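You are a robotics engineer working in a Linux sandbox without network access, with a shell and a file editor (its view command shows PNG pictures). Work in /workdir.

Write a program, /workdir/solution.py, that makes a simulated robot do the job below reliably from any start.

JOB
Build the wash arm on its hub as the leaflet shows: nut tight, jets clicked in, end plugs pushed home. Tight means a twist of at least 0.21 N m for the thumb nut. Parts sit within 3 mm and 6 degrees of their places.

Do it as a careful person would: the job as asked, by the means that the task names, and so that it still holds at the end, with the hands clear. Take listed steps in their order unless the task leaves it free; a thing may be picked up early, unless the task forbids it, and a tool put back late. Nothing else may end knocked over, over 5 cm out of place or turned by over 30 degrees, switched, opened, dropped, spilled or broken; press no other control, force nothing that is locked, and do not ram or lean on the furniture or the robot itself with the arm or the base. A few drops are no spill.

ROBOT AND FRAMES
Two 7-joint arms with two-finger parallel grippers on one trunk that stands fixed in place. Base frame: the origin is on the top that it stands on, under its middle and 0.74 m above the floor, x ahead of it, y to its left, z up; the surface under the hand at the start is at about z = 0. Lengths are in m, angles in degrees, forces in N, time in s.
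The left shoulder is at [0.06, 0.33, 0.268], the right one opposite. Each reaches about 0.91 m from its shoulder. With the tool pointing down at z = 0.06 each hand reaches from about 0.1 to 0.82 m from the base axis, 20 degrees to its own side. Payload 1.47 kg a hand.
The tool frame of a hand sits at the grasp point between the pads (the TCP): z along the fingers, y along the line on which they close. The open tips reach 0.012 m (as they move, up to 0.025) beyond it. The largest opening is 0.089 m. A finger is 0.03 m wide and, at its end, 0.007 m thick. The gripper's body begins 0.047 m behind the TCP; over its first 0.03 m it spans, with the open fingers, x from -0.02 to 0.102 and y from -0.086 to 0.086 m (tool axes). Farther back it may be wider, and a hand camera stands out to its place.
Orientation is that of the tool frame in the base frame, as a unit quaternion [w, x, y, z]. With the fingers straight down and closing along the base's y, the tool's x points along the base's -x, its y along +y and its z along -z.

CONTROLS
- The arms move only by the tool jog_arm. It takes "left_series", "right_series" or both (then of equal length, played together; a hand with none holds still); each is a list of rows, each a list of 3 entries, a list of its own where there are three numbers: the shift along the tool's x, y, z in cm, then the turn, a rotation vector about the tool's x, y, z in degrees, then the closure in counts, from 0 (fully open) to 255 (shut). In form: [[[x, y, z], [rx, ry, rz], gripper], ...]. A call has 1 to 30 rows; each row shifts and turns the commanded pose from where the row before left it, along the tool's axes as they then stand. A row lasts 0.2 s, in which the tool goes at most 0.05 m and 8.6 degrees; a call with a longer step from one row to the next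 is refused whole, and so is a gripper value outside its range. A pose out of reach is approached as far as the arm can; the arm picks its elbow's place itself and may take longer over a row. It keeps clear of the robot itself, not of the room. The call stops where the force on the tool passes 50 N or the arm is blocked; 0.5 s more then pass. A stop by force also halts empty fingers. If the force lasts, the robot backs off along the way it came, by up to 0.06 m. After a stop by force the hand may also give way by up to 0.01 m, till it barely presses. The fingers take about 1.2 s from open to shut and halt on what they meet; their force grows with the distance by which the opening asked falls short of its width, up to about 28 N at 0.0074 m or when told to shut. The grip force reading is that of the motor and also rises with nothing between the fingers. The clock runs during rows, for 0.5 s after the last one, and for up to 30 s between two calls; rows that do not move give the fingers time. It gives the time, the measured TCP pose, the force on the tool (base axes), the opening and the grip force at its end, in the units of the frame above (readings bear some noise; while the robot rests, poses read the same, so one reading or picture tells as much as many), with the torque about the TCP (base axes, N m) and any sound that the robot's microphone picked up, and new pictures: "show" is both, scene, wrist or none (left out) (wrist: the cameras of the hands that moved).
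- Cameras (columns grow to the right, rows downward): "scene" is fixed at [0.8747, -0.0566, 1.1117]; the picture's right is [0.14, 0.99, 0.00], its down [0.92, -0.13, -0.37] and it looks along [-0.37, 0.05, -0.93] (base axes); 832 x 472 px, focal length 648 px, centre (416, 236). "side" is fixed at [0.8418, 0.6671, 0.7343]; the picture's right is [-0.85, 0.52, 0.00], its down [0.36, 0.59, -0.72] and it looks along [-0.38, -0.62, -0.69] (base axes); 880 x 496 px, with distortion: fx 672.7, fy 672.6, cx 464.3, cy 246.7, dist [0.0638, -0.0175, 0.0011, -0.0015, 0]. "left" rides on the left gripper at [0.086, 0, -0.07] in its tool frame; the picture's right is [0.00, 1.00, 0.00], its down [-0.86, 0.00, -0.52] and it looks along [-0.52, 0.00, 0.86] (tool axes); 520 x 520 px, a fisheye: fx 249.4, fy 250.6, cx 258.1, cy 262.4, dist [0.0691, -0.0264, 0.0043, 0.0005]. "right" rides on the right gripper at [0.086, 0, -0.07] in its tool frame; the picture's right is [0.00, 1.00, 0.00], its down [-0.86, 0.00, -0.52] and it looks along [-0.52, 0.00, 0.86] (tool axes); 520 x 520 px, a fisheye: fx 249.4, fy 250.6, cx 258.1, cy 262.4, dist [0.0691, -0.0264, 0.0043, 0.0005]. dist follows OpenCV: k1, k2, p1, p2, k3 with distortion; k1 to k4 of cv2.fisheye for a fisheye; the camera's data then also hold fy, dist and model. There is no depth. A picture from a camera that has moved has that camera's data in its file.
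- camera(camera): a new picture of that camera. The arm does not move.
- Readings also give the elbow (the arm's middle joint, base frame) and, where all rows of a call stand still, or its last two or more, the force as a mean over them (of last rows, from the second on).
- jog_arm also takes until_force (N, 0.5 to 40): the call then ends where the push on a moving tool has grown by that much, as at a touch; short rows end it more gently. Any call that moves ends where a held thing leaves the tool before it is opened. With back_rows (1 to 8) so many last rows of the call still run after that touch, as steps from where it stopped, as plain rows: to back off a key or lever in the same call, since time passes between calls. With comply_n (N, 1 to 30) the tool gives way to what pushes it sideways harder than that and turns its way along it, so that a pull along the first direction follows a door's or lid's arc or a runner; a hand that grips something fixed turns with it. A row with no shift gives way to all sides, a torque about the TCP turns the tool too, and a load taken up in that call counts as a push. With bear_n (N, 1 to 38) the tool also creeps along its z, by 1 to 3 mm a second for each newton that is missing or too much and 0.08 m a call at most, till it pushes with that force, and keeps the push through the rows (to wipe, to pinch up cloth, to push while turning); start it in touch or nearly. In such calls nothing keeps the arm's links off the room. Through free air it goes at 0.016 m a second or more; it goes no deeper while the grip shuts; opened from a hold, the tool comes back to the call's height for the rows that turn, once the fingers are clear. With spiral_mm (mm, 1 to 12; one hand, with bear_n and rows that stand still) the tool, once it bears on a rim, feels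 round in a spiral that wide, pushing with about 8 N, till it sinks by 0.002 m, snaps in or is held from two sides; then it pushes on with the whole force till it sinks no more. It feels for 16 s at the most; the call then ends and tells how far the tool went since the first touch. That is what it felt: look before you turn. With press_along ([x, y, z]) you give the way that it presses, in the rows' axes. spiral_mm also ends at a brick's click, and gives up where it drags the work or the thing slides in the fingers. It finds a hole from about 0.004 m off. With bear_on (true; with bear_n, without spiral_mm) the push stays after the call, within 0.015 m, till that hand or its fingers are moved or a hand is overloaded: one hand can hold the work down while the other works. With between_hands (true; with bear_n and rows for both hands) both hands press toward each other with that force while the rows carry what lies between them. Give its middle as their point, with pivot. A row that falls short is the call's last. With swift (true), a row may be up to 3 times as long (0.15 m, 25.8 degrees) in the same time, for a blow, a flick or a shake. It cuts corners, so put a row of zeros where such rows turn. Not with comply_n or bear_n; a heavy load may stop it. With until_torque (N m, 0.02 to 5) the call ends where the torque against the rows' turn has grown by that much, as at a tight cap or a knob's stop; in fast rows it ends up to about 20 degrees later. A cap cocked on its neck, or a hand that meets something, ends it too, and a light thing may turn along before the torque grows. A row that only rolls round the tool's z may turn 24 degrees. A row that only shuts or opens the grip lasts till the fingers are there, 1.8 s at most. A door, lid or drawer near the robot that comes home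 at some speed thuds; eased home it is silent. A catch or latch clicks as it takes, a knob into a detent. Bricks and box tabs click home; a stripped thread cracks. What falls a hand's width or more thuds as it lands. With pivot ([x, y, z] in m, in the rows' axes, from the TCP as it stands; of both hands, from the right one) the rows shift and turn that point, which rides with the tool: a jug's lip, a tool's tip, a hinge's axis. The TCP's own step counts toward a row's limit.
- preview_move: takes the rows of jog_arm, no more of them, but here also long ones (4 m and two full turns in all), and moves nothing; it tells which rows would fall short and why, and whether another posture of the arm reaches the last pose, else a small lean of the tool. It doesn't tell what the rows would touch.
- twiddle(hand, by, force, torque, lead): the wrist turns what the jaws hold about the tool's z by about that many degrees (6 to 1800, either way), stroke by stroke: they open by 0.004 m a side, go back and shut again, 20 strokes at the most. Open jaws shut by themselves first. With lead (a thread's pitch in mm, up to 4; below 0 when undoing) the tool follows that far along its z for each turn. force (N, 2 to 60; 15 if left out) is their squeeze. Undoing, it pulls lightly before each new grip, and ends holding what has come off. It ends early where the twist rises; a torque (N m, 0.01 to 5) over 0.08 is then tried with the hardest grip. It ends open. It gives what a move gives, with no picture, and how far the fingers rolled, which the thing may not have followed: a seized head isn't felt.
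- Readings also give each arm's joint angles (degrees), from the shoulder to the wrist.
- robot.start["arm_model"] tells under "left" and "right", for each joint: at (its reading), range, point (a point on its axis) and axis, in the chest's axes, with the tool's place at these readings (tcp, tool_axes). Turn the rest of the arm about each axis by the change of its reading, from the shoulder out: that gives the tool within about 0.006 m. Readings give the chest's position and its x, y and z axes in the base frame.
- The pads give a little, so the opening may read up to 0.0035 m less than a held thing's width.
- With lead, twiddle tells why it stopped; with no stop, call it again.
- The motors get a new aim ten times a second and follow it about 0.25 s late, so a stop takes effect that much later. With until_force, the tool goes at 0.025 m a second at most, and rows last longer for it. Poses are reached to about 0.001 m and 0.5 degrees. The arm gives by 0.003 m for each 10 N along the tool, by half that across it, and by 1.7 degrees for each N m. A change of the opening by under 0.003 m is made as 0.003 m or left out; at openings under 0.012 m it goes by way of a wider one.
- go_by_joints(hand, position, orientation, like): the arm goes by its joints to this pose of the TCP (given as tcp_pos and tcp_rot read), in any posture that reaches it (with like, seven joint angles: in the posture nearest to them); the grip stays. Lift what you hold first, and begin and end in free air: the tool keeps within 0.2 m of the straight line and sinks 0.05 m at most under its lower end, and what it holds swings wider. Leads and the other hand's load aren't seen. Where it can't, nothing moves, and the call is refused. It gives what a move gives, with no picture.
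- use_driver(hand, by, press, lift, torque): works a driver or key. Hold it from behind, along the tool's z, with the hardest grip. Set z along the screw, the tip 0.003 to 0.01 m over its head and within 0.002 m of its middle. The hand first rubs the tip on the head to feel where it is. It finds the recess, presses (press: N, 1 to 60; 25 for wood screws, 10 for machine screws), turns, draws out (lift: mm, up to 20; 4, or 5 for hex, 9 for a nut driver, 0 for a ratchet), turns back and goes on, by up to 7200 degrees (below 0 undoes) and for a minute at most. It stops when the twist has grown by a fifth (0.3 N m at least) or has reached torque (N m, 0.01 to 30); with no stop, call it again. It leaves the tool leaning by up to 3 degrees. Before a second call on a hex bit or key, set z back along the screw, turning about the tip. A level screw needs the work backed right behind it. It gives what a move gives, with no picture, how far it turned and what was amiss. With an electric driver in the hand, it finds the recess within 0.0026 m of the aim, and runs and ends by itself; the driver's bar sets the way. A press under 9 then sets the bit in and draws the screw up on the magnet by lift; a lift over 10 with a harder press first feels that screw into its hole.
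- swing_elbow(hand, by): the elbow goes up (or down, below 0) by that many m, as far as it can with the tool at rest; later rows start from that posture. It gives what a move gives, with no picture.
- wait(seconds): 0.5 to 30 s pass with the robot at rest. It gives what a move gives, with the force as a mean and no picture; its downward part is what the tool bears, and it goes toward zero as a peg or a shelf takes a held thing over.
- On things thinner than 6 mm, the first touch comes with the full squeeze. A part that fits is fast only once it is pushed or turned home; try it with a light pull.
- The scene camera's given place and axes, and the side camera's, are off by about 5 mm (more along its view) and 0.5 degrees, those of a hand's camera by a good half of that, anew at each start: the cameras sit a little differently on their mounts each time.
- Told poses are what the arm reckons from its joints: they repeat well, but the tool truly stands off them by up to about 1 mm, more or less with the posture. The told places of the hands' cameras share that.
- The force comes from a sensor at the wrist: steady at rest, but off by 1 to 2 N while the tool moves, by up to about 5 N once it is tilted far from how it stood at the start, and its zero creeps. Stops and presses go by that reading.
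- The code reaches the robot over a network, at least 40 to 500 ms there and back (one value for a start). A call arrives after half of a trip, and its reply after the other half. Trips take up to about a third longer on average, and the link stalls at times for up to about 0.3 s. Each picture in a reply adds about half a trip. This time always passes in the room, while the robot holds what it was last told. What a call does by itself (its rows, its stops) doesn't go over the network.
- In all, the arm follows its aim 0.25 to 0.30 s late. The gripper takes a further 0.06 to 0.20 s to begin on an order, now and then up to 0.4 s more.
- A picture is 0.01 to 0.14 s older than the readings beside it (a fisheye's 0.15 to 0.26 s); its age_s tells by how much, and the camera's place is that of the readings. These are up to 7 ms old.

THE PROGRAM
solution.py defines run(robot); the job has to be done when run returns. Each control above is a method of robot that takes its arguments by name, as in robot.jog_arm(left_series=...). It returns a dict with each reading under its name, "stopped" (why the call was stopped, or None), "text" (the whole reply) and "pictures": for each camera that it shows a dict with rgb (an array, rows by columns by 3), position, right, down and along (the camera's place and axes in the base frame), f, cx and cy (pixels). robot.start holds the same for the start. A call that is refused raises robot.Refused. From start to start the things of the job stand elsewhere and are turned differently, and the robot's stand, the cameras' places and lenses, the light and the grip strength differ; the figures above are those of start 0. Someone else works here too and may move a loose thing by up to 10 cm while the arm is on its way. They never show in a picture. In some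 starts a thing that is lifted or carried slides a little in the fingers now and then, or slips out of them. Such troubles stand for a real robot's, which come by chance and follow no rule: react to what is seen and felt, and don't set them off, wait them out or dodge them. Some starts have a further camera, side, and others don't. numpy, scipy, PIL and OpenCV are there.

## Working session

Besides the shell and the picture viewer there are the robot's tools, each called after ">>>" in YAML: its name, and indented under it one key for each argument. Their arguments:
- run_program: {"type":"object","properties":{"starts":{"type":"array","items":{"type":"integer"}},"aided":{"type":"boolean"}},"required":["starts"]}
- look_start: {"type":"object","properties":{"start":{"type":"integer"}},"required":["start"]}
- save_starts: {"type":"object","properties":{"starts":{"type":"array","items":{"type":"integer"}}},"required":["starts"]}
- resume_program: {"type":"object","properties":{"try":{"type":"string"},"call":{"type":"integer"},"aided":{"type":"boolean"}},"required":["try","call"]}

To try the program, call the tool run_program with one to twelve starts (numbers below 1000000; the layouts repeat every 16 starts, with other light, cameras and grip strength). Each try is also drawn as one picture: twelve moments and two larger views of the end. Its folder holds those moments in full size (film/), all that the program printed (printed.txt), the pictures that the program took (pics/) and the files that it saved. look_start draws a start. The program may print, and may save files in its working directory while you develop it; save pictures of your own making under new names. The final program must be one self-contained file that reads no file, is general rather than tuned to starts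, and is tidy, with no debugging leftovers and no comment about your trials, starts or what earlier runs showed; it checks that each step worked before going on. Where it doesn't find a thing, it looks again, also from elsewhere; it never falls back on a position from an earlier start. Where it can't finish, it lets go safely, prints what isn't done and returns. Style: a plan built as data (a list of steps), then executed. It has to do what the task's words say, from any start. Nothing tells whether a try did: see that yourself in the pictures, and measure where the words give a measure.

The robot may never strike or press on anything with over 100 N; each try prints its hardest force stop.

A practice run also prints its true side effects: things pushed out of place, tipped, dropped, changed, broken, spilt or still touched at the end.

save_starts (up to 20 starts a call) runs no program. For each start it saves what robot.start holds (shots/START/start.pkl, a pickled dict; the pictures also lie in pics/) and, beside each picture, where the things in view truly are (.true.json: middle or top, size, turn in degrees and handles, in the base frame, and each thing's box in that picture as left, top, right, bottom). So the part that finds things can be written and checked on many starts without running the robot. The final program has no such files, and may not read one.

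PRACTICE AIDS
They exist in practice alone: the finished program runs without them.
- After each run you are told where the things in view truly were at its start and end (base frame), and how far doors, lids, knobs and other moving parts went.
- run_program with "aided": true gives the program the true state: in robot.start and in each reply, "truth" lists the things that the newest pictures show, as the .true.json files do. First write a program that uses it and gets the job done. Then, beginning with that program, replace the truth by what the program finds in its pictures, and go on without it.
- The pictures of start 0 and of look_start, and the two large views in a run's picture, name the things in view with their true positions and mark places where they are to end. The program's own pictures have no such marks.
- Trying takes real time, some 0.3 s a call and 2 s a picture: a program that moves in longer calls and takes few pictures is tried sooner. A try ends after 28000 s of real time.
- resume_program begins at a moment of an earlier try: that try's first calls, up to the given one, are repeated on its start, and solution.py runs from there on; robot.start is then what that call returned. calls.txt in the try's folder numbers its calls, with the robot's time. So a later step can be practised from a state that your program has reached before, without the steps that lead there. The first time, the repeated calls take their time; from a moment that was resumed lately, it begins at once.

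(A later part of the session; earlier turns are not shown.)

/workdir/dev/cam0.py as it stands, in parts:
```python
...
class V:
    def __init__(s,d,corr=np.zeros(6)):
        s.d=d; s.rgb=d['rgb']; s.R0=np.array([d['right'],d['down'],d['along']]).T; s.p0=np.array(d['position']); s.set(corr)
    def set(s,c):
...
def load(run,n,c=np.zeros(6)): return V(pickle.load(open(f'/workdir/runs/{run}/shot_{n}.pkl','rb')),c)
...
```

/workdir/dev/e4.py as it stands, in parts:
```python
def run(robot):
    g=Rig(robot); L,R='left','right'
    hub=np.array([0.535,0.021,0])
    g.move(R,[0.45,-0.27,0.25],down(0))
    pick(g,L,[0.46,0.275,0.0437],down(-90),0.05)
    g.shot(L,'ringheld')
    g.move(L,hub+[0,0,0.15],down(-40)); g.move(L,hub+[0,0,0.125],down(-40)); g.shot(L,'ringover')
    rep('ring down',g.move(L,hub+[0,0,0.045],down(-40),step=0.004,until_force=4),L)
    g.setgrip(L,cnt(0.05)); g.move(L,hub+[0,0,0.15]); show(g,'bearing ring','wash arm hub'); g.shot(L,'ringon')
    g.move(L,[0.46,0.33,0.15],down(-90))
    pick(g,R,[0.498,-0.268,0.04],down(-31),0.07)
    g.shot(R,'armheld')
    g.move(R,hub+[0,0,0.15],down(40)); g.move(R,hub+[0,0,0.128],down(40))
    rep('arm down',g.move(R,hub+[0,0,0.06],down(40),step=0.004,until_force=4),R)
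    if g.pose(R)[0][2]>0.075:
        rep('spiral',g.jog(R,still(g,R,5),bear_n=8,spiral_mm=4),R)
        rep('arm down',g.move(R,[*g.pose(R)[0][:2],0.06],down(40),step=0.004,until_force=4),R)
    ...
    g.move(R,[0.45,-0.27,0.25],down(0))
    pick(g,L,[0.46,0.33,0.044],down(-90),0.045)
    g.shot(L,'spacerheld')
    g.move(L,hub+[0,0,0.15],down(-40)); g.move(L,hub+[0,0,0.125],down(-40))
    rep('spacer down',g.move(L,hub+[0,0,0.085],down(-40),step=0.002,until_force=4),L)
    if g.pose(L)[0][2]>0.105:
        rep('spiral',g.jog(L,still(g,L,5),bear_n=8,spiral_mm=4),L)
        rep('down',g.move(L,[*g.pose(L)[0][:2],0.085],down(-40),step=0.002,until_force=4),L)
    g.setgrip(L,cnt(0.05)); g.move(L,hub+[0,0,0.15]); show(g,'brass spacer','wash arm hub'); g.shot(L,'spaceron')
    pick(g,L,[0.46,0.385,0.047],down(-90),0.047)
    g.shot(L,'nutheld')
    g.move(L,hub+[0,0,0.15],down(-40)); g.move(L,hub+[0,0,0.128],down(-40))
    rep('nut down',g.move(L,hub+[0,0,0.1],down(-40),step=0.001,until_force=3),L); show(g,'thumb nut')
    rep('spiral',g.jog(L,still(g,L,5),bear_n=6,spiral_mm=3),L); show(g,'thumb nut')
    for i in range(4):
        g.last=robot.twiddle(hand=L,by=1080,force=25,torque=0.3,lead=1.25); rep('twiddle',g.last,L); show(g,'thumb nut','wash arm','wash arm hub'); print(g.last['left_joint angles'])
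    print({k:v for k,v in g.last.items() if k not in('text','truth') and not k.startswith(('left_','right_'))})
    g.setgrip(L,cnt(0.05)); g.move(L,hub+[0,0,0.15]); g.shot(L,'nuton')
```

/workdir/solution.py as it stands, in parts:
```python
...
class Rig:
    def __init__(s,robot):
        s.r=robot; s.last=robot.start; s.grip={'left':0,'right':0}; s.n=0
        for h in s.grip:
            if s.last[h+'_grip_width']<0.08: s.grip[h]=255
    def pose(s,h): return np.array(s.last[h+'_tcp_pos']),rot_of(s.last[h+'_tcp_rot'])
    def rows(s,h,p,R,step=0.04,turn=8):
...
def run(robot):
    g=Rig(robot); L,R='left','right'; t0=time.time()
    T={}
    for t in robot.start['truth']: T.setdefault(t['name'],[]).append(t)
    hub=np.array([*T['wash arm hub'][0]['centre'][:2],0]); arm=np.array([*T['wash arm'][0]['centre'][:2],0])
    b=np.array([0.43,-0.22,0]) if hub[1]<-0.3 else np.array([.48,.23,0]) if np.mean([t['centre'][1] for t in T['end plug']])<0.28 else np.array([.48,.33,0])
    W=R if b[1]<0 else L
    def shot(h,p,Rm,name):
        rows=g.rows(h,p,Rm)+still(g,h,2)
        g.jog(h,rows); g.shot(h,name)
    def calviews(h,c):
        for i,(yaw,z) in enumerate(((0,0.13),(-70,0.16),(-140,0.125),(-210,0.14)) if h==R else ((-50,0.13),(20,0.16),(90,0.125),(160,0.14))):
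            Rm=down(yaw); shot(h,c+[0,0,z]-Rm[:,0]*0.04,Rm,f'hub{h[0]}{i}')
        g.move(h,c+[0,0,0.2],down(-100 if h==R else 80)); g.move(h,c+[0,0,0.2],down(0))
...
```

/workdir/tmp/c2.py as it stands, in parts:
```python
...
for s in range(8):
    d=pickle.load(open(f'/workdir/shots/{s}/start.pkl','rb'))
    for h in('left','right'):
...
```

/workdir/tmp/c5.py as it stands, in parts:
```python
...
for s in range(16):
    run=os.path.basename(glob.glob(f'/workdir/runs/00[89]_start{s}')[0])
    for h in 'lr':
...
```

View /workdir/tmp/a.png

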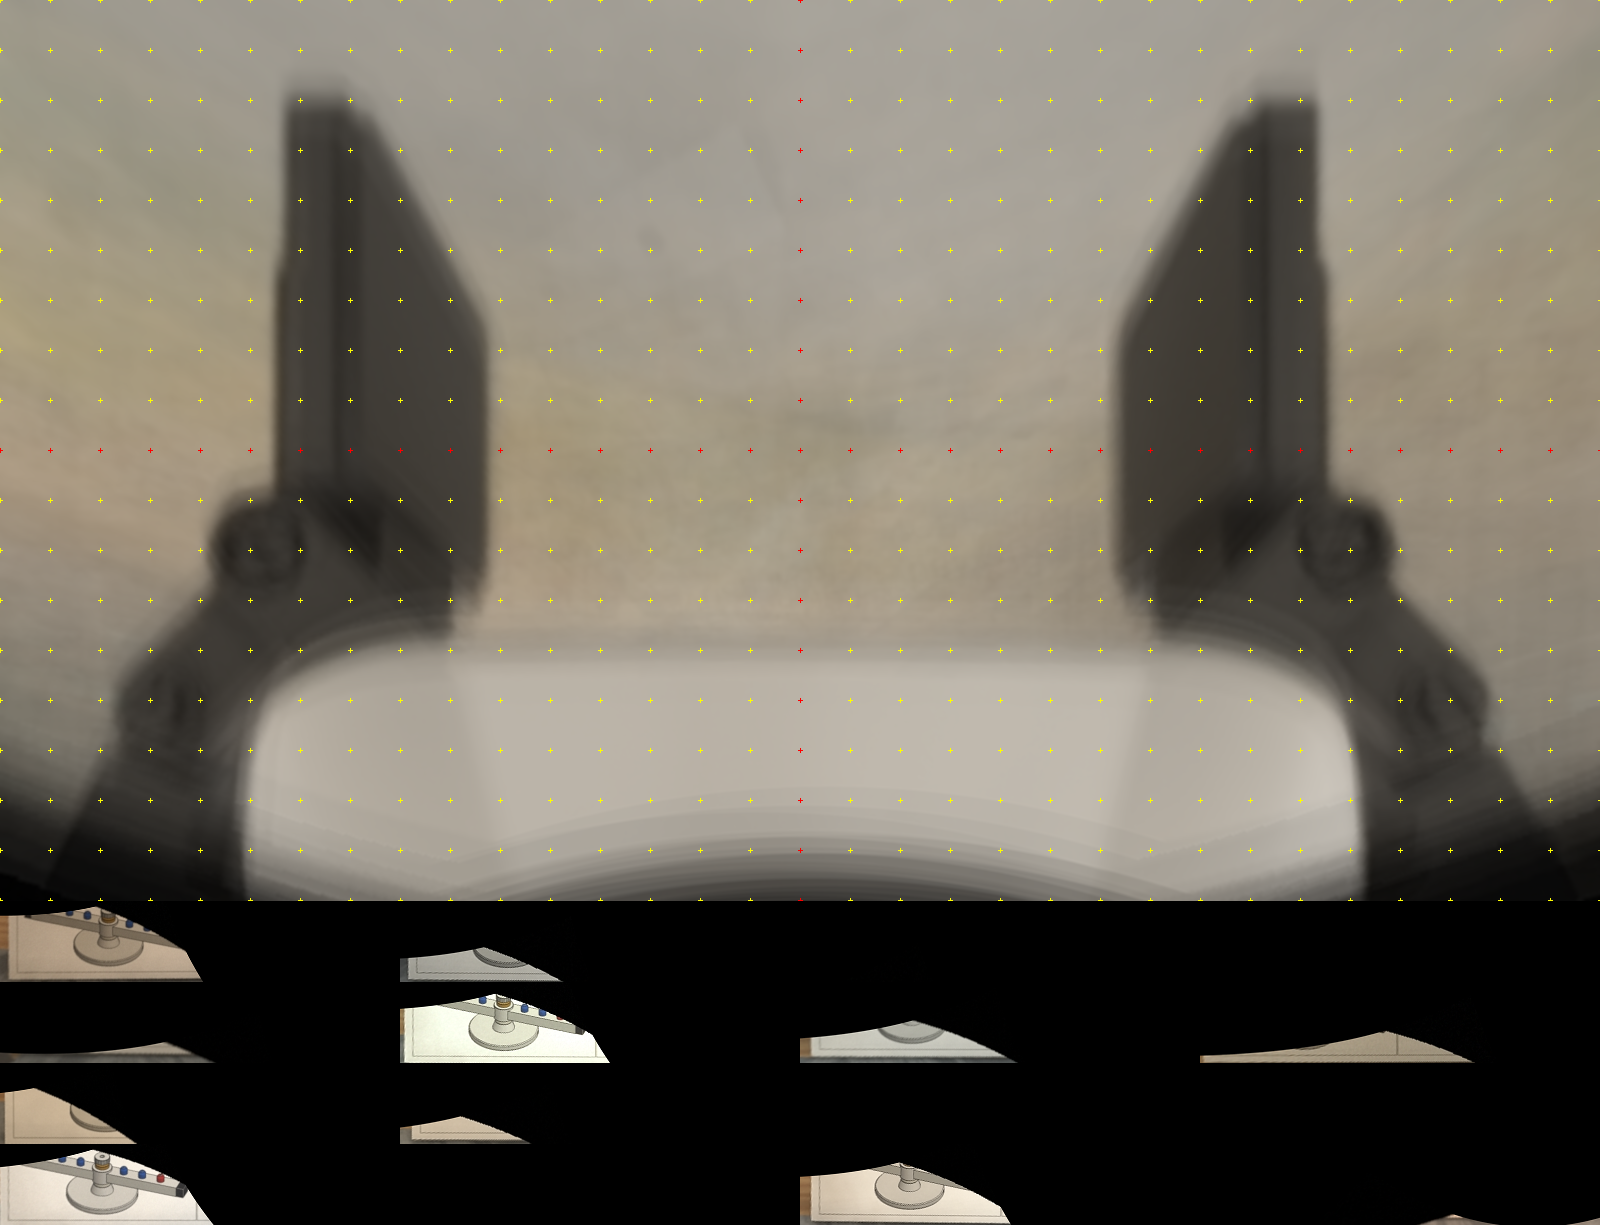

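```bash
cd /workdir && mkdir -p src
cat > src/10_geometry.py <<'E'
"""Builds the dishwasher wash arm on its hub, in the order of the leaflet.

Poses are 4 x 4 matrices in the base frame. Lengths are in metres and angles in degrees; the
tables of part sizes are in millimetres.
"""
from dataclasses import dataclass, field
from itertools import product

import cv2
import numpy as np
from scipy.spatial.transform import Rotation

MM = 0.001
X, Y, Z = np.eye(3)


# ---------------------------------------------------------------- geometry

def shift(x=0.0, y=0.0, z=0.0):
    return frame(np.eye(3), (x, y, z))


def turn(axis, degrees):
    return frame(Rotation.from_rotvec(np.radians(degrees) * np.asarray(axis)).as_matrix(), (0, 0, 0))


def frame(axes, origin):
    pose = np.eye(4)
    pose[:3, :3], pose[:3, 3] = np.asarray(axes)[:3, :3], origin
    return pose


def flat(place, yaw=0.0):
    return frame(turn(Z, yaw), place)


def moved(pose, offset):
    """The pose shifted along the base axes."""
    return frame(pose, origin(pose) + offset)


def turned(pose, axis, degrees, about=None):
    """The pose turned about a base axis through a point, by default its own origin."""
    about = origin(pose) if about is None else about
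    return shift(*about) @ turn(axis, degrees) @ shift(*-about) @ pose


def nudged(pose, twist):
    """The pose after a small shift and a small turn (radians) about its origin."""
    return frame(Rotation.from_rotvec(twist[3:]).as_matrix() @ pose[:3, :3], origin(pose) + twist[:3])


def twist_between(start, end):
    rotation = Rotation.from_matrix(end[:3, :3] @ start[:3, :3].T).as_rotvec()
    return np.r_[origin(end) - origin(start), rotation]


def inverse(pose):
    return frame(pose[:3, :3].T, -pose[:3, :3].T @ origin(pose))


def origin(pose):
    return pose[..., :3, 3]


def apply(pose, points):
    return np.asarray(points) @ pose[:3, :3].T + origin(pose)


def length(vectors):
    return np.sqrt(np.einsum("...i,...i", vectors, vectors))


def unit(vectors):
    return vectors / (length(vectors)[..., None] + 1e-12)


def level(vector):
    return np.array([vector[0], vector[1], 0.0])


def heading(vector):
    return np.degrees(np.arctan2(vector[1], vector[0]))


def toward(yaw):
    return turn(Z, yaw)[:3, 0]


def wrap(degrees, period=360.0):
    return (degrees + period / 2) % period - period / 2


def tilt(pose):
    return np.degrees(np.arccos(np.clip(pose[2, 2], -1, 1)))


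def righted(pose):
    """The pose turned the shortest way until its z axis points up."""
    return turned(pose, unit(np.cross(pose[:3, 2], Z)), tilt(pose))


def box_distance(excess):
    """Signed distance to a box, from how far a point exceeds its half sizes."""
    return length(np.maximum(excess, 0)) + np.minimum(excess.max(-1), 0)


E
cat > src/20_shapes.py <<'E'
# ---------------------------------------------------------------- shapes

class Shape:
    """A solid made of cones about its z axis and of boxes.

    cones: (lower z, lower radius, upper z, upper radius); boxes: (centre, half sizes);
    bore: radius of a hole along z; marks: (x, z, radius) of further circles that show on top.
    """

    def __init__(self, cones=(), boxes=(), bore=0.0, marks=(), spacing=2.0):
        self.cones = np.reshape(cones, (-1, 4)) * MM
        self.boxes = np.reshape(boxes, (-1, 2, 3)) * MM
        self.bore, self.spacing = bore * MM, spacing * MM
        rims = {(0.0, z, r) for cone in self.cones for z, r in cone.reshape(2, 2)}
        if bore:
            rims |= {(0.0, z, self.bore) for z in (self.cones[:, 0].min(), self.cones[:, 2].max())}
        curves = [self.circle(*rim) for rim in sorted(rims) + list(np.reshape(marks, (-1, 3)) * MM)]
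        self.hulls = [np.vstack([self.circle(0, z, r)[0] for z, r in cone.reshape(2, 2)]) for cone in self.cones]
        signs = np.array(list(product((-1, 1), repeat=3)))
        for centre, half in self.boxes:
            self.hulls.append(centre + signs * half)
            curves += [self.line(centre + sign * half, centre + (sign + 2 * axis) * half)
                       for sign in signs for axis in (X, Y, Z) if sign @ axis < 0]
        self.points, self.tangents = (np.vstack(parts) for parts in zip(*curves))
        self.radius = length(self.points).max()

    def circle(self, x, z, radius):
        count = max(12, int(2 * np.pi * radius / self.spacing))
        angle = 2 * np.pi * np.arange(count) / count
        outward = np.c_[np.cos(angle), np.sin(angle), 0 * angle]
        return (x, 0, z) + radius * outward, np.cross(Z, outward)

    def line(self, start, end):
        count = max(2, int(length(end - start) / self.spacing))
        share = (np.arange(count)[:, None] + 0.5) / count
        return start + share * (end - start), np.tile(unit(end - start), (count, 1))

    def distance(self, points):
        """Signed distance of points, given in the shape's own frame."""
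        radial, height = np.hypot(points[..., 0], points[..., 1]), points[..., 2]
        nearest = np.full(radial.shape, np.inf)
        for low, low_radius, high, high_radius in self.cones:
            excess = np.stack([radial - np.interp(height, (low, high), (low_radius, high_radius)),
                               np.maximum(low - height, height - high)], -1)
            nearest = np.minimum(nearest, box_distance(excess))
        for centre, half in self.boxes:
            nearest = np.minimum(nearest, box_distance(np.abs(points - centre) - half))
        return np.maximum(nearest, self.bore - radial) if self.bore else nearest

    def hides(self, points, eye):
        """Which points the shape hides from the eye, all in its own frame."""
        reach = min(4 * self.radius, 0.15)
        steps = 0.5 * MM + reach * np.linspace(0, 1, 28)[:, None, None] ** 2
        return (self.distance(points + steps * unit(eye - points)) < -0.12 * MM).any(0)

    def edges(self, eye):
        """Points and tangents of the edges and outlines that show from the eye."""
        curves = [(self.points, self.tangents)]
        for low, low_radius, high, high_radius in self.cones:
            slope = (high_radius - low_radius) / (high - low)
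            cosine = (low_radius + slope * (eye[2] - low)) / (np.hypot(eye[0], eye[1]) + 1e-9)
            for side in (-1, 1) if abs(cosine) < 1 else ():
                angle = np.arctan2(eye[1], eye[0]) + side * np.arccos(cosine)
                outward = np.array([np.cos(angle), np.sin(angle), 0])
                curves.append(self.line(low * Z + low_radius * outward, high * Z + high_radius * outward))
        points, tangents = (np.vstack(parts) for parts in zip(*curves))
        shown = ~self.hides(points, eye)
        return points[shown], tangents[shown]


JET = Shape(cones=[(-11, 4, -3, 4), (-3, 8, 7, 8), (7, 8, 11, 5)], spacing=1.4)
SHAPES = {
    "hub": Shape(cones=[(0, 75, 11.5, 75), (12, 22, 30, 17), (30, 8, 71.5, 8), (71.5, 4, 93, 4)], spacing=4),
    "arm": Shape(cones=[(-16, 21, 16, 21)], boxes=[((0, 0, 0), (170, 15, 11))], bore=8.4, spacing=5,
                 marks=[(side * x, 11, 4) for x in (48, 89, 130) for side in (-1, 1)]),
    "ring": Shape(cones=[(-4.5, 18, 4.5, 18)], bore=8.3),
    "spacer": Shape(cones=[(-4, 15, 4, 15)], bore=4.3),
    "nut": Shape(cones=[(-8.5, 9, -2.5, 9), (-2.5, 16, 8.5, 16)], bore=4),
    "red jet": JET,
    "blue jet": JET,
    "plug": Shape(boxes=[((14, 0, 0), (7, 15, 11)), ((-7, 0, 0), (14, 12, 8))]),
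    "board": Shape(boxes=[((0, 0, 9), (115, 85, 9))], spacing=8),
    "rest": Shape(boxes=[((0, 0, 5), (175, 35, 5))], spacing=8),
    "tray": Shape(boxes=[((0, 0, 5), (155, 75, 5))], spacing=8),
    "leaflet": Shape(boxes=[((0, 0, 0), (150, 210, 1))], spacing=10),
}


@dataclass(eq=False)
class Thing:
    kind: str
    pose: np.ndarray
    score: float = 0.0
    shape: Shape = None

    def __post_init__(self):
        self.shape = self.shape or SHAPES[self.kind]

    @property
    def place(self):
        return origin(self.pose)

    def distance(self, points):
        return self.shape.distance(apply(inverse(self.pose), points))

    def hides(self, points, eye):
        into = inverse(self.pose)
        return self.shape.hides(apply(into, points), apply(into, eye))


E
cat > src/30_camera.py <<'E'
# ---------------------------------------------------------------- the gripper and its camera

FULL_OPENING = 0.0888
FINGER_HALF_WIDTH = 0.015
NOMINAL_MOUNT = frame(np.array([(0, 1, 0), (-0.8562, 0, -0.5167), (-0.5167, 0, 0.8562)]).T, (0.086, 0, -0.07))

# Edges of an open finger that its own camera sees against the table (tool frame, mm).
FINGER_OUTLINE = [((15, 51.6, 8), (15, 51.6, -4)), ((15, 52.6, -9), (15, 52.6, -25)),
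                  ((15, 46.3, 10.2), (15, 50.2, 10.2)), ((10, 44.4, 10.2), (-10, 44.4, 10.2)),
                  ((-14.4, 44.4, 5), (-14.4, 44.4, -19))]


def tip_reach(opening):
    """How far the finger tips stand beyond the TCP."""
    return np.interp(opening / MM, (0, 16, 33, 43, 54, 66, 78, 89), (24.4, 25.2, 24.8, 23.9, 22.3, 19.7, 16.3, 12.2)) * MM


def gripper_blocks(opening):
    """Boxes (lower corner, upper corner) that hold the fingers, their links and the palm."""
    half, tip = opening / 2 / MM, tip_reach(opening) / MM
    one_side = np.array([((-15.5, half, tip - 36), (15.5, half + 7.5, tip)),
                         ((-12, half, tip - 56), (12, half + 22, tip - 34)),
                         ((-15, half / 3, -60), (15, half + 42, tip - 50))])
    other_side = np.sort(one_side * (1, -1, 1), axis=1)
    return np.vstack([one_side, other_side, [((-22, -52, -77), (22, 52, -47))]]) * MM


def block_corners(block):
    return np.array(list(product(*block.T)))


def ramp(value, start, end):
    return np.clip((value - start) / (end - start), 0, 1)


def sample(image, pixels):
    """The image's values at a two-dimensional array of pixel positions."""
    pixels = pixels.astype(np.float32)
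    return cv2.remap(image, pixels[..., 0], pixels[..., 1], cv2.INTER_LINEAR)


class View:
    """A picture with the pose and lens of its camera."""

    def __init__(self, picture, pose=None):
        told = frame(np.array([picture["right"], picture["down"], picture["along"]]).T, picture["position"])
        self.pose = told if pose is None else pose
        self.fisheye = picture.get("model") == "fisheye"
        self.focal = np.array([picture["f"], picture.get("fy", picture["f"])])
        self.centre = np.array([picture["cx"], picture["cy"]])
        self.lens = np.r_[picture.get("dist", ()), np.zeros(5)]
        self.image = cv2.GaussianBlur(np.asarray(picture["rgb"], np.float32) / 255, (0, 0), 0.7)
        self.usable = np.zeros(self.image.shape[:2], np.float32)
        self.usable[3:-3, 3:-3] = 1
        if self.fisheye:
            rows, columns = np.indices(self.usable.shape)
            self.usable *= np.hypot(columns - self.centre[0], rows - self.centre[1]) < 1.06 * self.focal[0]
        self.cache = {}

    @property
    def eye(self):
        return origin(self.pose)

    def project(self, points):
        local = apply(inverse(self.pose), points)
        k = self.lens
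        if self.fisheye:
            radial = np.hypot(local[..., 0], local[..., 1]) + 1e-12
            angle = np.minimum(np.arctan2(radial, local[..., 2]), 1.6)
            bent = angle * np.polyval((k[3], k[2], k[1], k[0], 1), angle ** 2)
            return local[..., :2] * (bent / radial)[..., None] * self.focal + self.centre
        x, y = np.moveaxis(np.clip(local[..., :2] / np.maximum(local[..., 2:], 1e-6), -1.2, 1.2), -1, 0)
        square = x * x + y * y
        scale = np.polyval((k[4], k[1], k[0], 1), square)
        bent = np.stack([x * scale + 2 * k[2] * x * y + k[3] * (square + 2 * x * x),
                         y * scale + 2 * k[3] * x * y + k[2] * (square + 2 * y * y)], -1)
        return bent * self.focal + self.centre

    def sees(self, points):
        return sample(self.usable, self.project(np.reshape(points, (1, -1, 3))))[0] > 0.99

    def mask_gripper(self, tool, opening):
        covered = np.zeros(self.usable.shape, np.uint8)
        for block in gripper_blocks(opening):
            corners = block_corners(block)
            corners = ((corners[:, None] + corners) / 2).reshape(-1, 3)
            outline = cv2.convexHull(np.round(self.project(apply(tool, corners))).astype(np.int32))
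            cv2.fillConvexPoly(covered, outline, 1)
        self.usable[cv2.dilate(covered, np.ones((3, 3), np.uint8)) > 0] = 0

    def tones(self):
        """The picture on a scale on which edges in light and in shade count more alike."""
        if "tones" not in self.cache:
            self.cache["tones"] = np.sqrt(self.image + 0.03)
        return self.cache["tones"]

    def likeness(self, kind):
        """How well each pixel's colour suits a kind of thing, from 0 to 1."""
        if kind not in self.cache:
            red, green, blue = np.moveaxis(np.log(self.image + 0.04), -1, 0)
            light = np.maximum(np.maximum(red, green), blue)
            light -= np.percentile(light[self.usable > 0][::7], 70)
            self.cache[kind] = COLOURS[kind](red - green, blue - green, light).astype(np.float32)
        return self.cache[kind]

    def normals(self, points, tangents):
        """Pixels of edge points, the edges' normals there, and how little they are foreshortened."""
        pixels = self.project(points)
        along = unit(self.project(points + 0.1 * MM * tangents) - pixels)
        return pixels, along[:, ::-1] * (1, -1), length(np.cross(tangents, unit(points - self.eye)))


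def seek_edges(image, pixels, normals, reach):
    """Offset along each normal to the likeliest edge within reach, and its clearness from 0 to 1."""
    offsets = np.arange(-reach - 1, reach + 1.01, 0.5)
    profile = sample(image, pixels[:, None] + offsets[:, None] * normals[:, None])
    slope = length(profile[:, 2:] - profile[:, :-2])
    before, middle, after = slope[:, :-2], slope[:, 1:-1], slope[:, 2:]
    offsets = offsets[2:-2]
    merit = (middle >= before) * (middle > after) * middle / (middle + 0.06) * np.exp(-(offsets / reach) ** 2)
    best = (np.arange(len(pixels)), merit.argmax(1))
    before, middle, after = before[best], middle[best], after[best]
    fraction = np.clip((after - before) / (2 * (2 * middle - before - after) + 1e-9), -0.5, 0.5)
    return offsets[best[1]] + 0.5 * fraction, (merit[best] > 0) * middle ** 2 / (middle ** 2 + 0.025 ** 2)


def solve_twist(slopes, offsets, weights, drift, slack, tolerance):
    """The twist that best explains the offsets, outliers aside, held to the start within slack."""
    twist, stiffness = np.zeros(6), 1 / np.square(slack)
    for _ in range(4):
        trust = weights / (1 + ((offsets - slopes @ twist) / tolerance) ** 2) ** 2
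        twist = np.linalg.solve(slopes.T @ (trust[:, None] * slopes) + np.diag(stiffness),
                                slopes.T @ (trust * offsets) - stiffness * drift)
    return twist


def calibrate_mount(pictures):
    """The camera's true pose in the tool frame, from the open fingers, and how well they fit."""
    ends = np.array([np.multiply(edge, (1, side, 1)) for edge in FINGER_OUTLINE for side in (-1, 1)]) * MM
    points = np.vstack([np.linspace(start, end, 8) for start, end in ends])
    tangents = np.repeat(unit(ends[:, 1] - ends[:, 0]), 8, axis=0)
    views = [View(picture, NOMINAL_MOUNT) for picture in pictures]
    lens = views[0]
    image = np.median([view.image for view in views], axis=0).astype(np.float32)
    finger = ramp(image.max(-1), 0.32, 0.16).astype(np.float32)
    gradient = np.dstack(np.gradient(cv2.GaussianBlur(finger, (0, 0), 1.5))[::-1])
    normals = lens.normals(points, tangents)[1]
    trials = np.mgrid[-10:10.1, -10:10.1, -16:16.1:2].reshape(3, -1).T * MM @ NOMINAL_MOUNT[:3, :3].T
    contrast = np.abs((sample(gradient, lens.project(points - trials[:, None])) * normals).sum(-1))
    mount = moved(NOMINAL_MOUNT, trials[contrast.mean(1).argmax()])
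    for reach in (4, 3, 2, 2):
        lens.pose = mount
        pixels, normals, _ = lens.normals(points, tangents)
        offsets, weights = seek_edges(image, pixels, normals, reach)
        slopes = []
        for step in 1e-5 * np.eye(6):
            lens.pose = nudged(mount, step)
            slopes.append(((lens.project(points) - pixels) * normals).sum(-1) / 1e-5)
        mount = nudged(mount, solve_twist(np.transpose(slopes), offsets, 2 * weights, twist_between(NOMINAL_MOUNT, mount),
                                          [4 * MM] * 3 + [0.003] * 3, reach / 2))
    return mount, np.mean(weights * (np.abs(offsets) < 0.8))


E
cat > dev/build.sh <<'E'
#!/bin/sh
cd /workdir; cat src/[0-9]*.py $@ > solution.py
E
chmod +x dev/build.sh
cat > dev/data.py <<'E'
import glob,os,pickle,sys,time,json
for _f in sorted(glob.glob('/workdir/src/[0-9]*.py')): exec(compile(open(_f).read(),_f,'exec'))
np.set_printoptions(precision=2,suppress=True,linewidth=170)
def rundir(s): return glob.glob(f'/workdir/runs/00[89]_start{s}')[0]
def raw(s,n): return pickle.load(open(f'{rundir(s)}/shot_{n}.pkl','rb'))
def names(s,pre): return sorted(f.split('shot_')[1][:-4] for f in glob.glob(f'{rundir(s)}/shot_{pre}*.pkl'))
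def start(s): return pickle.load(open(f'/workdir/shots/{s}/start.pkl','rb'))
def toolpose(d):
    R=np.array([d['right'],d['down'],d['along']]).T@NOMINAL_MOUNT[:3,:3].T
    return frame(Rotation.from_matrix(R).as_matrix(),d['read'][d['cam']+'_tcp_pos'])
_m={}
def mount(s,h):
    if (s,h) not in _m: _m[s,h]=calibrate_mount([raw(s,n) for n in names(s,'hub'+h[0])])[0]
    return _m[s,h]
def view(s,n):
    d=raw(s,n)
    if d['cam'] in('scene','side'): v=View(d)
    else:
        T=toolpose(d); v=View(d,T@mount(s,d['cam'])); v.mask_gripper(T,d['read'][d['cam']+'_grip_width'])
    v.truth=d['truth']; v.name=n; return v
KIND={'wash arm hub':'hub','wash arm':'arm','bearing ring':'ring','brass spacer':'spacer','thumb nut':'nut','red jet':'red jet','blue jet':'blue jet','end plug':'plug','green drying board':'board','yellow drying board':'rest','white serving board':'tray','wash arm leaflet':'leaflet'}
def crop(v,things,size=240,pad=1.5,centre=None,label=''):
    t=things[0]; c=v.project(t.place if centre is None else centre); r=max(12,pad*t.shape.radius/length(t.place-v.eye)*v.focal[0]); k=size/(2*r)
    M=np.array([[k,0,size/2-k*c[0]],[0,k,size/2-k*c[1]]])
    im=np.ascontiguousarray((cv2.warpAffine(v.image*(0.6+0.4*v.usable[...,None]),M,(size,size),flags=cv2.INTER_CUBIC).clip(0,1)**0.8*255).astype(np.uint8)[...,::-1])
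    for t in things:
        P,_=t.shape.edges(apply(inverse(t.pose),v.eye))
        for u in v.project(apply(t.pose,P))@M[:,:2].T+M[:,2]:
            if 0<=u[0]<size-1 and 0<=u[1]<size-1: im[int(u[1]+.5),int(u[0]+.5)]=(255,255,0)
    cv2.putText(im,label,(2,11),0,0.38,(0,255,255),1); return im
def sheet(ims,cols,f='/workdir/tmp/a.png'):
    ims=list(ims)
    while len(ims)%cols: ims.append(np.zeros_like(ims[0]))
    cv2.imwrite(f,np.vstack([np.hstack(ims[i:i+cols]) for i in range(0,len(ims),cols)]))
E
cat > tmp/t1.py <<'E'
exec(open('/workdir/dev/data.py').read())
tex=pickle.load(open('/workdir/tmp/texcal.pkl','rb'))
pics={k:[raw(k[0],n) for n in names(k[0],'hub'+k[1])] for k in tex}
F=np.array(FINGER_OUTLINE,float); dirs=np.array([[0,1,0],[0,1,0],[0,0,1],[0,0,1],[1,0,0.]])
for it in range(4):
    D=[];Q=[];RES=[]
    FINGER_OUTLINE[:]=F.tolist()
    for k,c in tex.items():
        m,q=calibrate_mount(pics[k]); Q.append(q)
        mt=NOMINAL_MOUNT@frame(Rotation.from_rotvec(c[3:]).as_matrix(),c[:3])
        P=np.array([0.03,0,0.08]); D.append(np.r_[(apply(m@inverse(mt),P)-P)/MM,np.degrees(twist_between(NOMINAL_MOUNT,m)[3:]),(origin(m)-origin(NOMINAL_MOUNT))/MM])
        v=View(pics[k][0],m); im=np.median([View(p).image for p in pics[k]],axis=0).astype(np.float32); r=[]
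        for e,dd in zip(F,dirs):
            rr=[]
            for sd in(-1,1):
                a,b=e*(1,sd,1)*MM; pts=np.linspace(a,b,8); px,n,_=v.normals(pts,np.tile(unit(b-a),(8,1))); o,w=seek_edges(im,px,n,3)
                o=o/((v.project(pts+dd*(1,sd,1)*MM)-px)*n).sum(1); rr.append(np.polyval(np.polyfit(np.arange(8),o,1),[0,7]))
            r.append(rr)
        RES.append(r)
    D=np.array(D); RES=np.array(RES); print('fit',np.min(Q).round(2),np.mean(Q).round(2),'mean',D.mean(0),'sd',D.std(0)); 
    F+=np.median(RES,axis=(0,2))[:,:,None]*dirs[:,None]
print(F.round(2).tolist()); print(RES.std(0).mean((1,2)), np.median(RES,0).mean(2).T)
E
python3 tmp/t1.py
```

```text
fit 0.85 0.95 mean [ 0.13 -0.1  -0.41 -0.01  0.01 -0.03 -0.54  0.48 -0.24] sd [0.54 0.31 1.93 0.09 0.06 0.09 2.74 1.41 3.  ]
fit 0.87 0.97 mean [ 0.1  -0.11 -0.41 -0.01 -0.   -0.04 -0.55  0.47 -0.23] sd [0.53 0.3  1.94 0.1  0.07 0.1  2.75 1.42 3.02]
fit 0.87 0.97 mean [ 0.08 -0.11 -0.4  -0.01 -0.01 -0.04 -0.54  0.47 -0.21] sd [0.53 0.3  1.93 0.1  0.07 0.1  2.75 1.42 3.03]
fit 0.87 0.97 mean [ 0.08 -0.11 -0.38 -0.01 -0.01 -0.04 -0.55  0.46 -0.19] sd [0.53 0.31 1.93 0.1  0.07 0.1  2.75 1.42 3.02]
[[[15.0, 51.7, 8.0], [15.0, 51.71, -4.0]], [[15.0, 52.64, -9.0], [15.0, 52.74, -25.0]], [[15.0, 46.3, 10.05], [15.0, 50.2, 10.1]], [[10.0, 44.4, 10.56], [-10.0, 44.4, 10.5]], [[-14.72, 44.4, 5.0], [-14.82, 44.4, -19.0]]]
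[0.11 0.19 0.09 0.15 0.26] [[ 0.02 -0.05  0.02  0.    0.08]
 [-0.03  0.06 -0.02  0.   -0.11]]
```

```bash
cd /workdir && ls -la . src dev && wc -l src/*.py
```

```text
.:
total 48
drwxr-xr-x  9 agent agent 4096 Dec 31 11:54 .
drwxr-xr-x 22 root  root  4096 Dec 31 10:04 ..
drwxr-xr-x  2 agent agent 4096 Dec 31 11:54 dev
drwxr-xr-x  2 agent agent 4096 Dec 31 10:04 pics
drwxr-xr-x 24 agent agent 4096 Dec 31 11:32 runs
drwxr-xr-x 22 agent agent 4096 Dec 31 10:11 shots
-rw-r--r--  1 agent agent 4994 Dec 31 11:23 solution.py
drwxr-xr-x  2 agent agent 4096 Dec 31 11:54 src
drwxr-xr-x  3 agent agent 4096 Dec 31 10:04 start0
drwxr-xr-x  2 agent agent 4096 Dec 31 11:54 tmp

dev:
total 60
drwxr-xr-x 2 agent agent 4096 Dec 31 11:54 .
drwxr-xr-x 9 agent agent 4096 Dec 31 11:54 ..
-rw-r--r-- 1 agent agent 3132 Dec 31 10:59 base0.py
-rwxr-xr-x 1 agent agent   58 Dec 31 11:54 build.sh
-rw-r--r-- 1 agent agent 3548 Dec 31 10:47 cam0.py
-rw-r--r-- 1 agent agent 2284 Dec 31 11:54 data.py
-rw-r--r-- 1 agent agent 1395 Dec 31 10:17 e1.py
-rw-r--r-- 1 agent agent 2252 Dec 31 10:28 e2.py
-rw-r--r-- 1 agent agent 1895 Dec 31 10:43 e3.py
-rw-r--r-- 1 agent agent 2369 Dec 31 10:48 e4.py
-rw-r--r-- 1 agent agent 1256 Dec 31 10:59 e5.py
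-rw-r--r-- 1 agent agent 1636 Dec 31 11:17 e6.py
-rw-r--r-- 1 agent agent 1862 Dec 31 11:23 e7.py
-rw-r--r-- 1 agent agent  623 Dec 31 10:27 mont.py
-rw-r--r-- 1 agent agent  179 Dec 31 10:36 unpk.py

src:
total 32
drwxr-xr-x 2 agent agent 4096 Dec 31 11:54 .
drwxr-xr-x 9 agent agent 4096 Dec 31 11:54 ..
-rw-r--r-- 1 agent agent 2728 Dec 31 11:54 10_geometry.py
-rw-r--r-- 1 agent agent 5387 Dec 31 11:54 20_shapes.py
-rw-r--r-- 1 agent agent 8351 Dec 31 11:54 30_camera.py
  107 src/10_geometry.py
  110 src/20_shapes.py
  163 src/30_camera.py
  380 total
```

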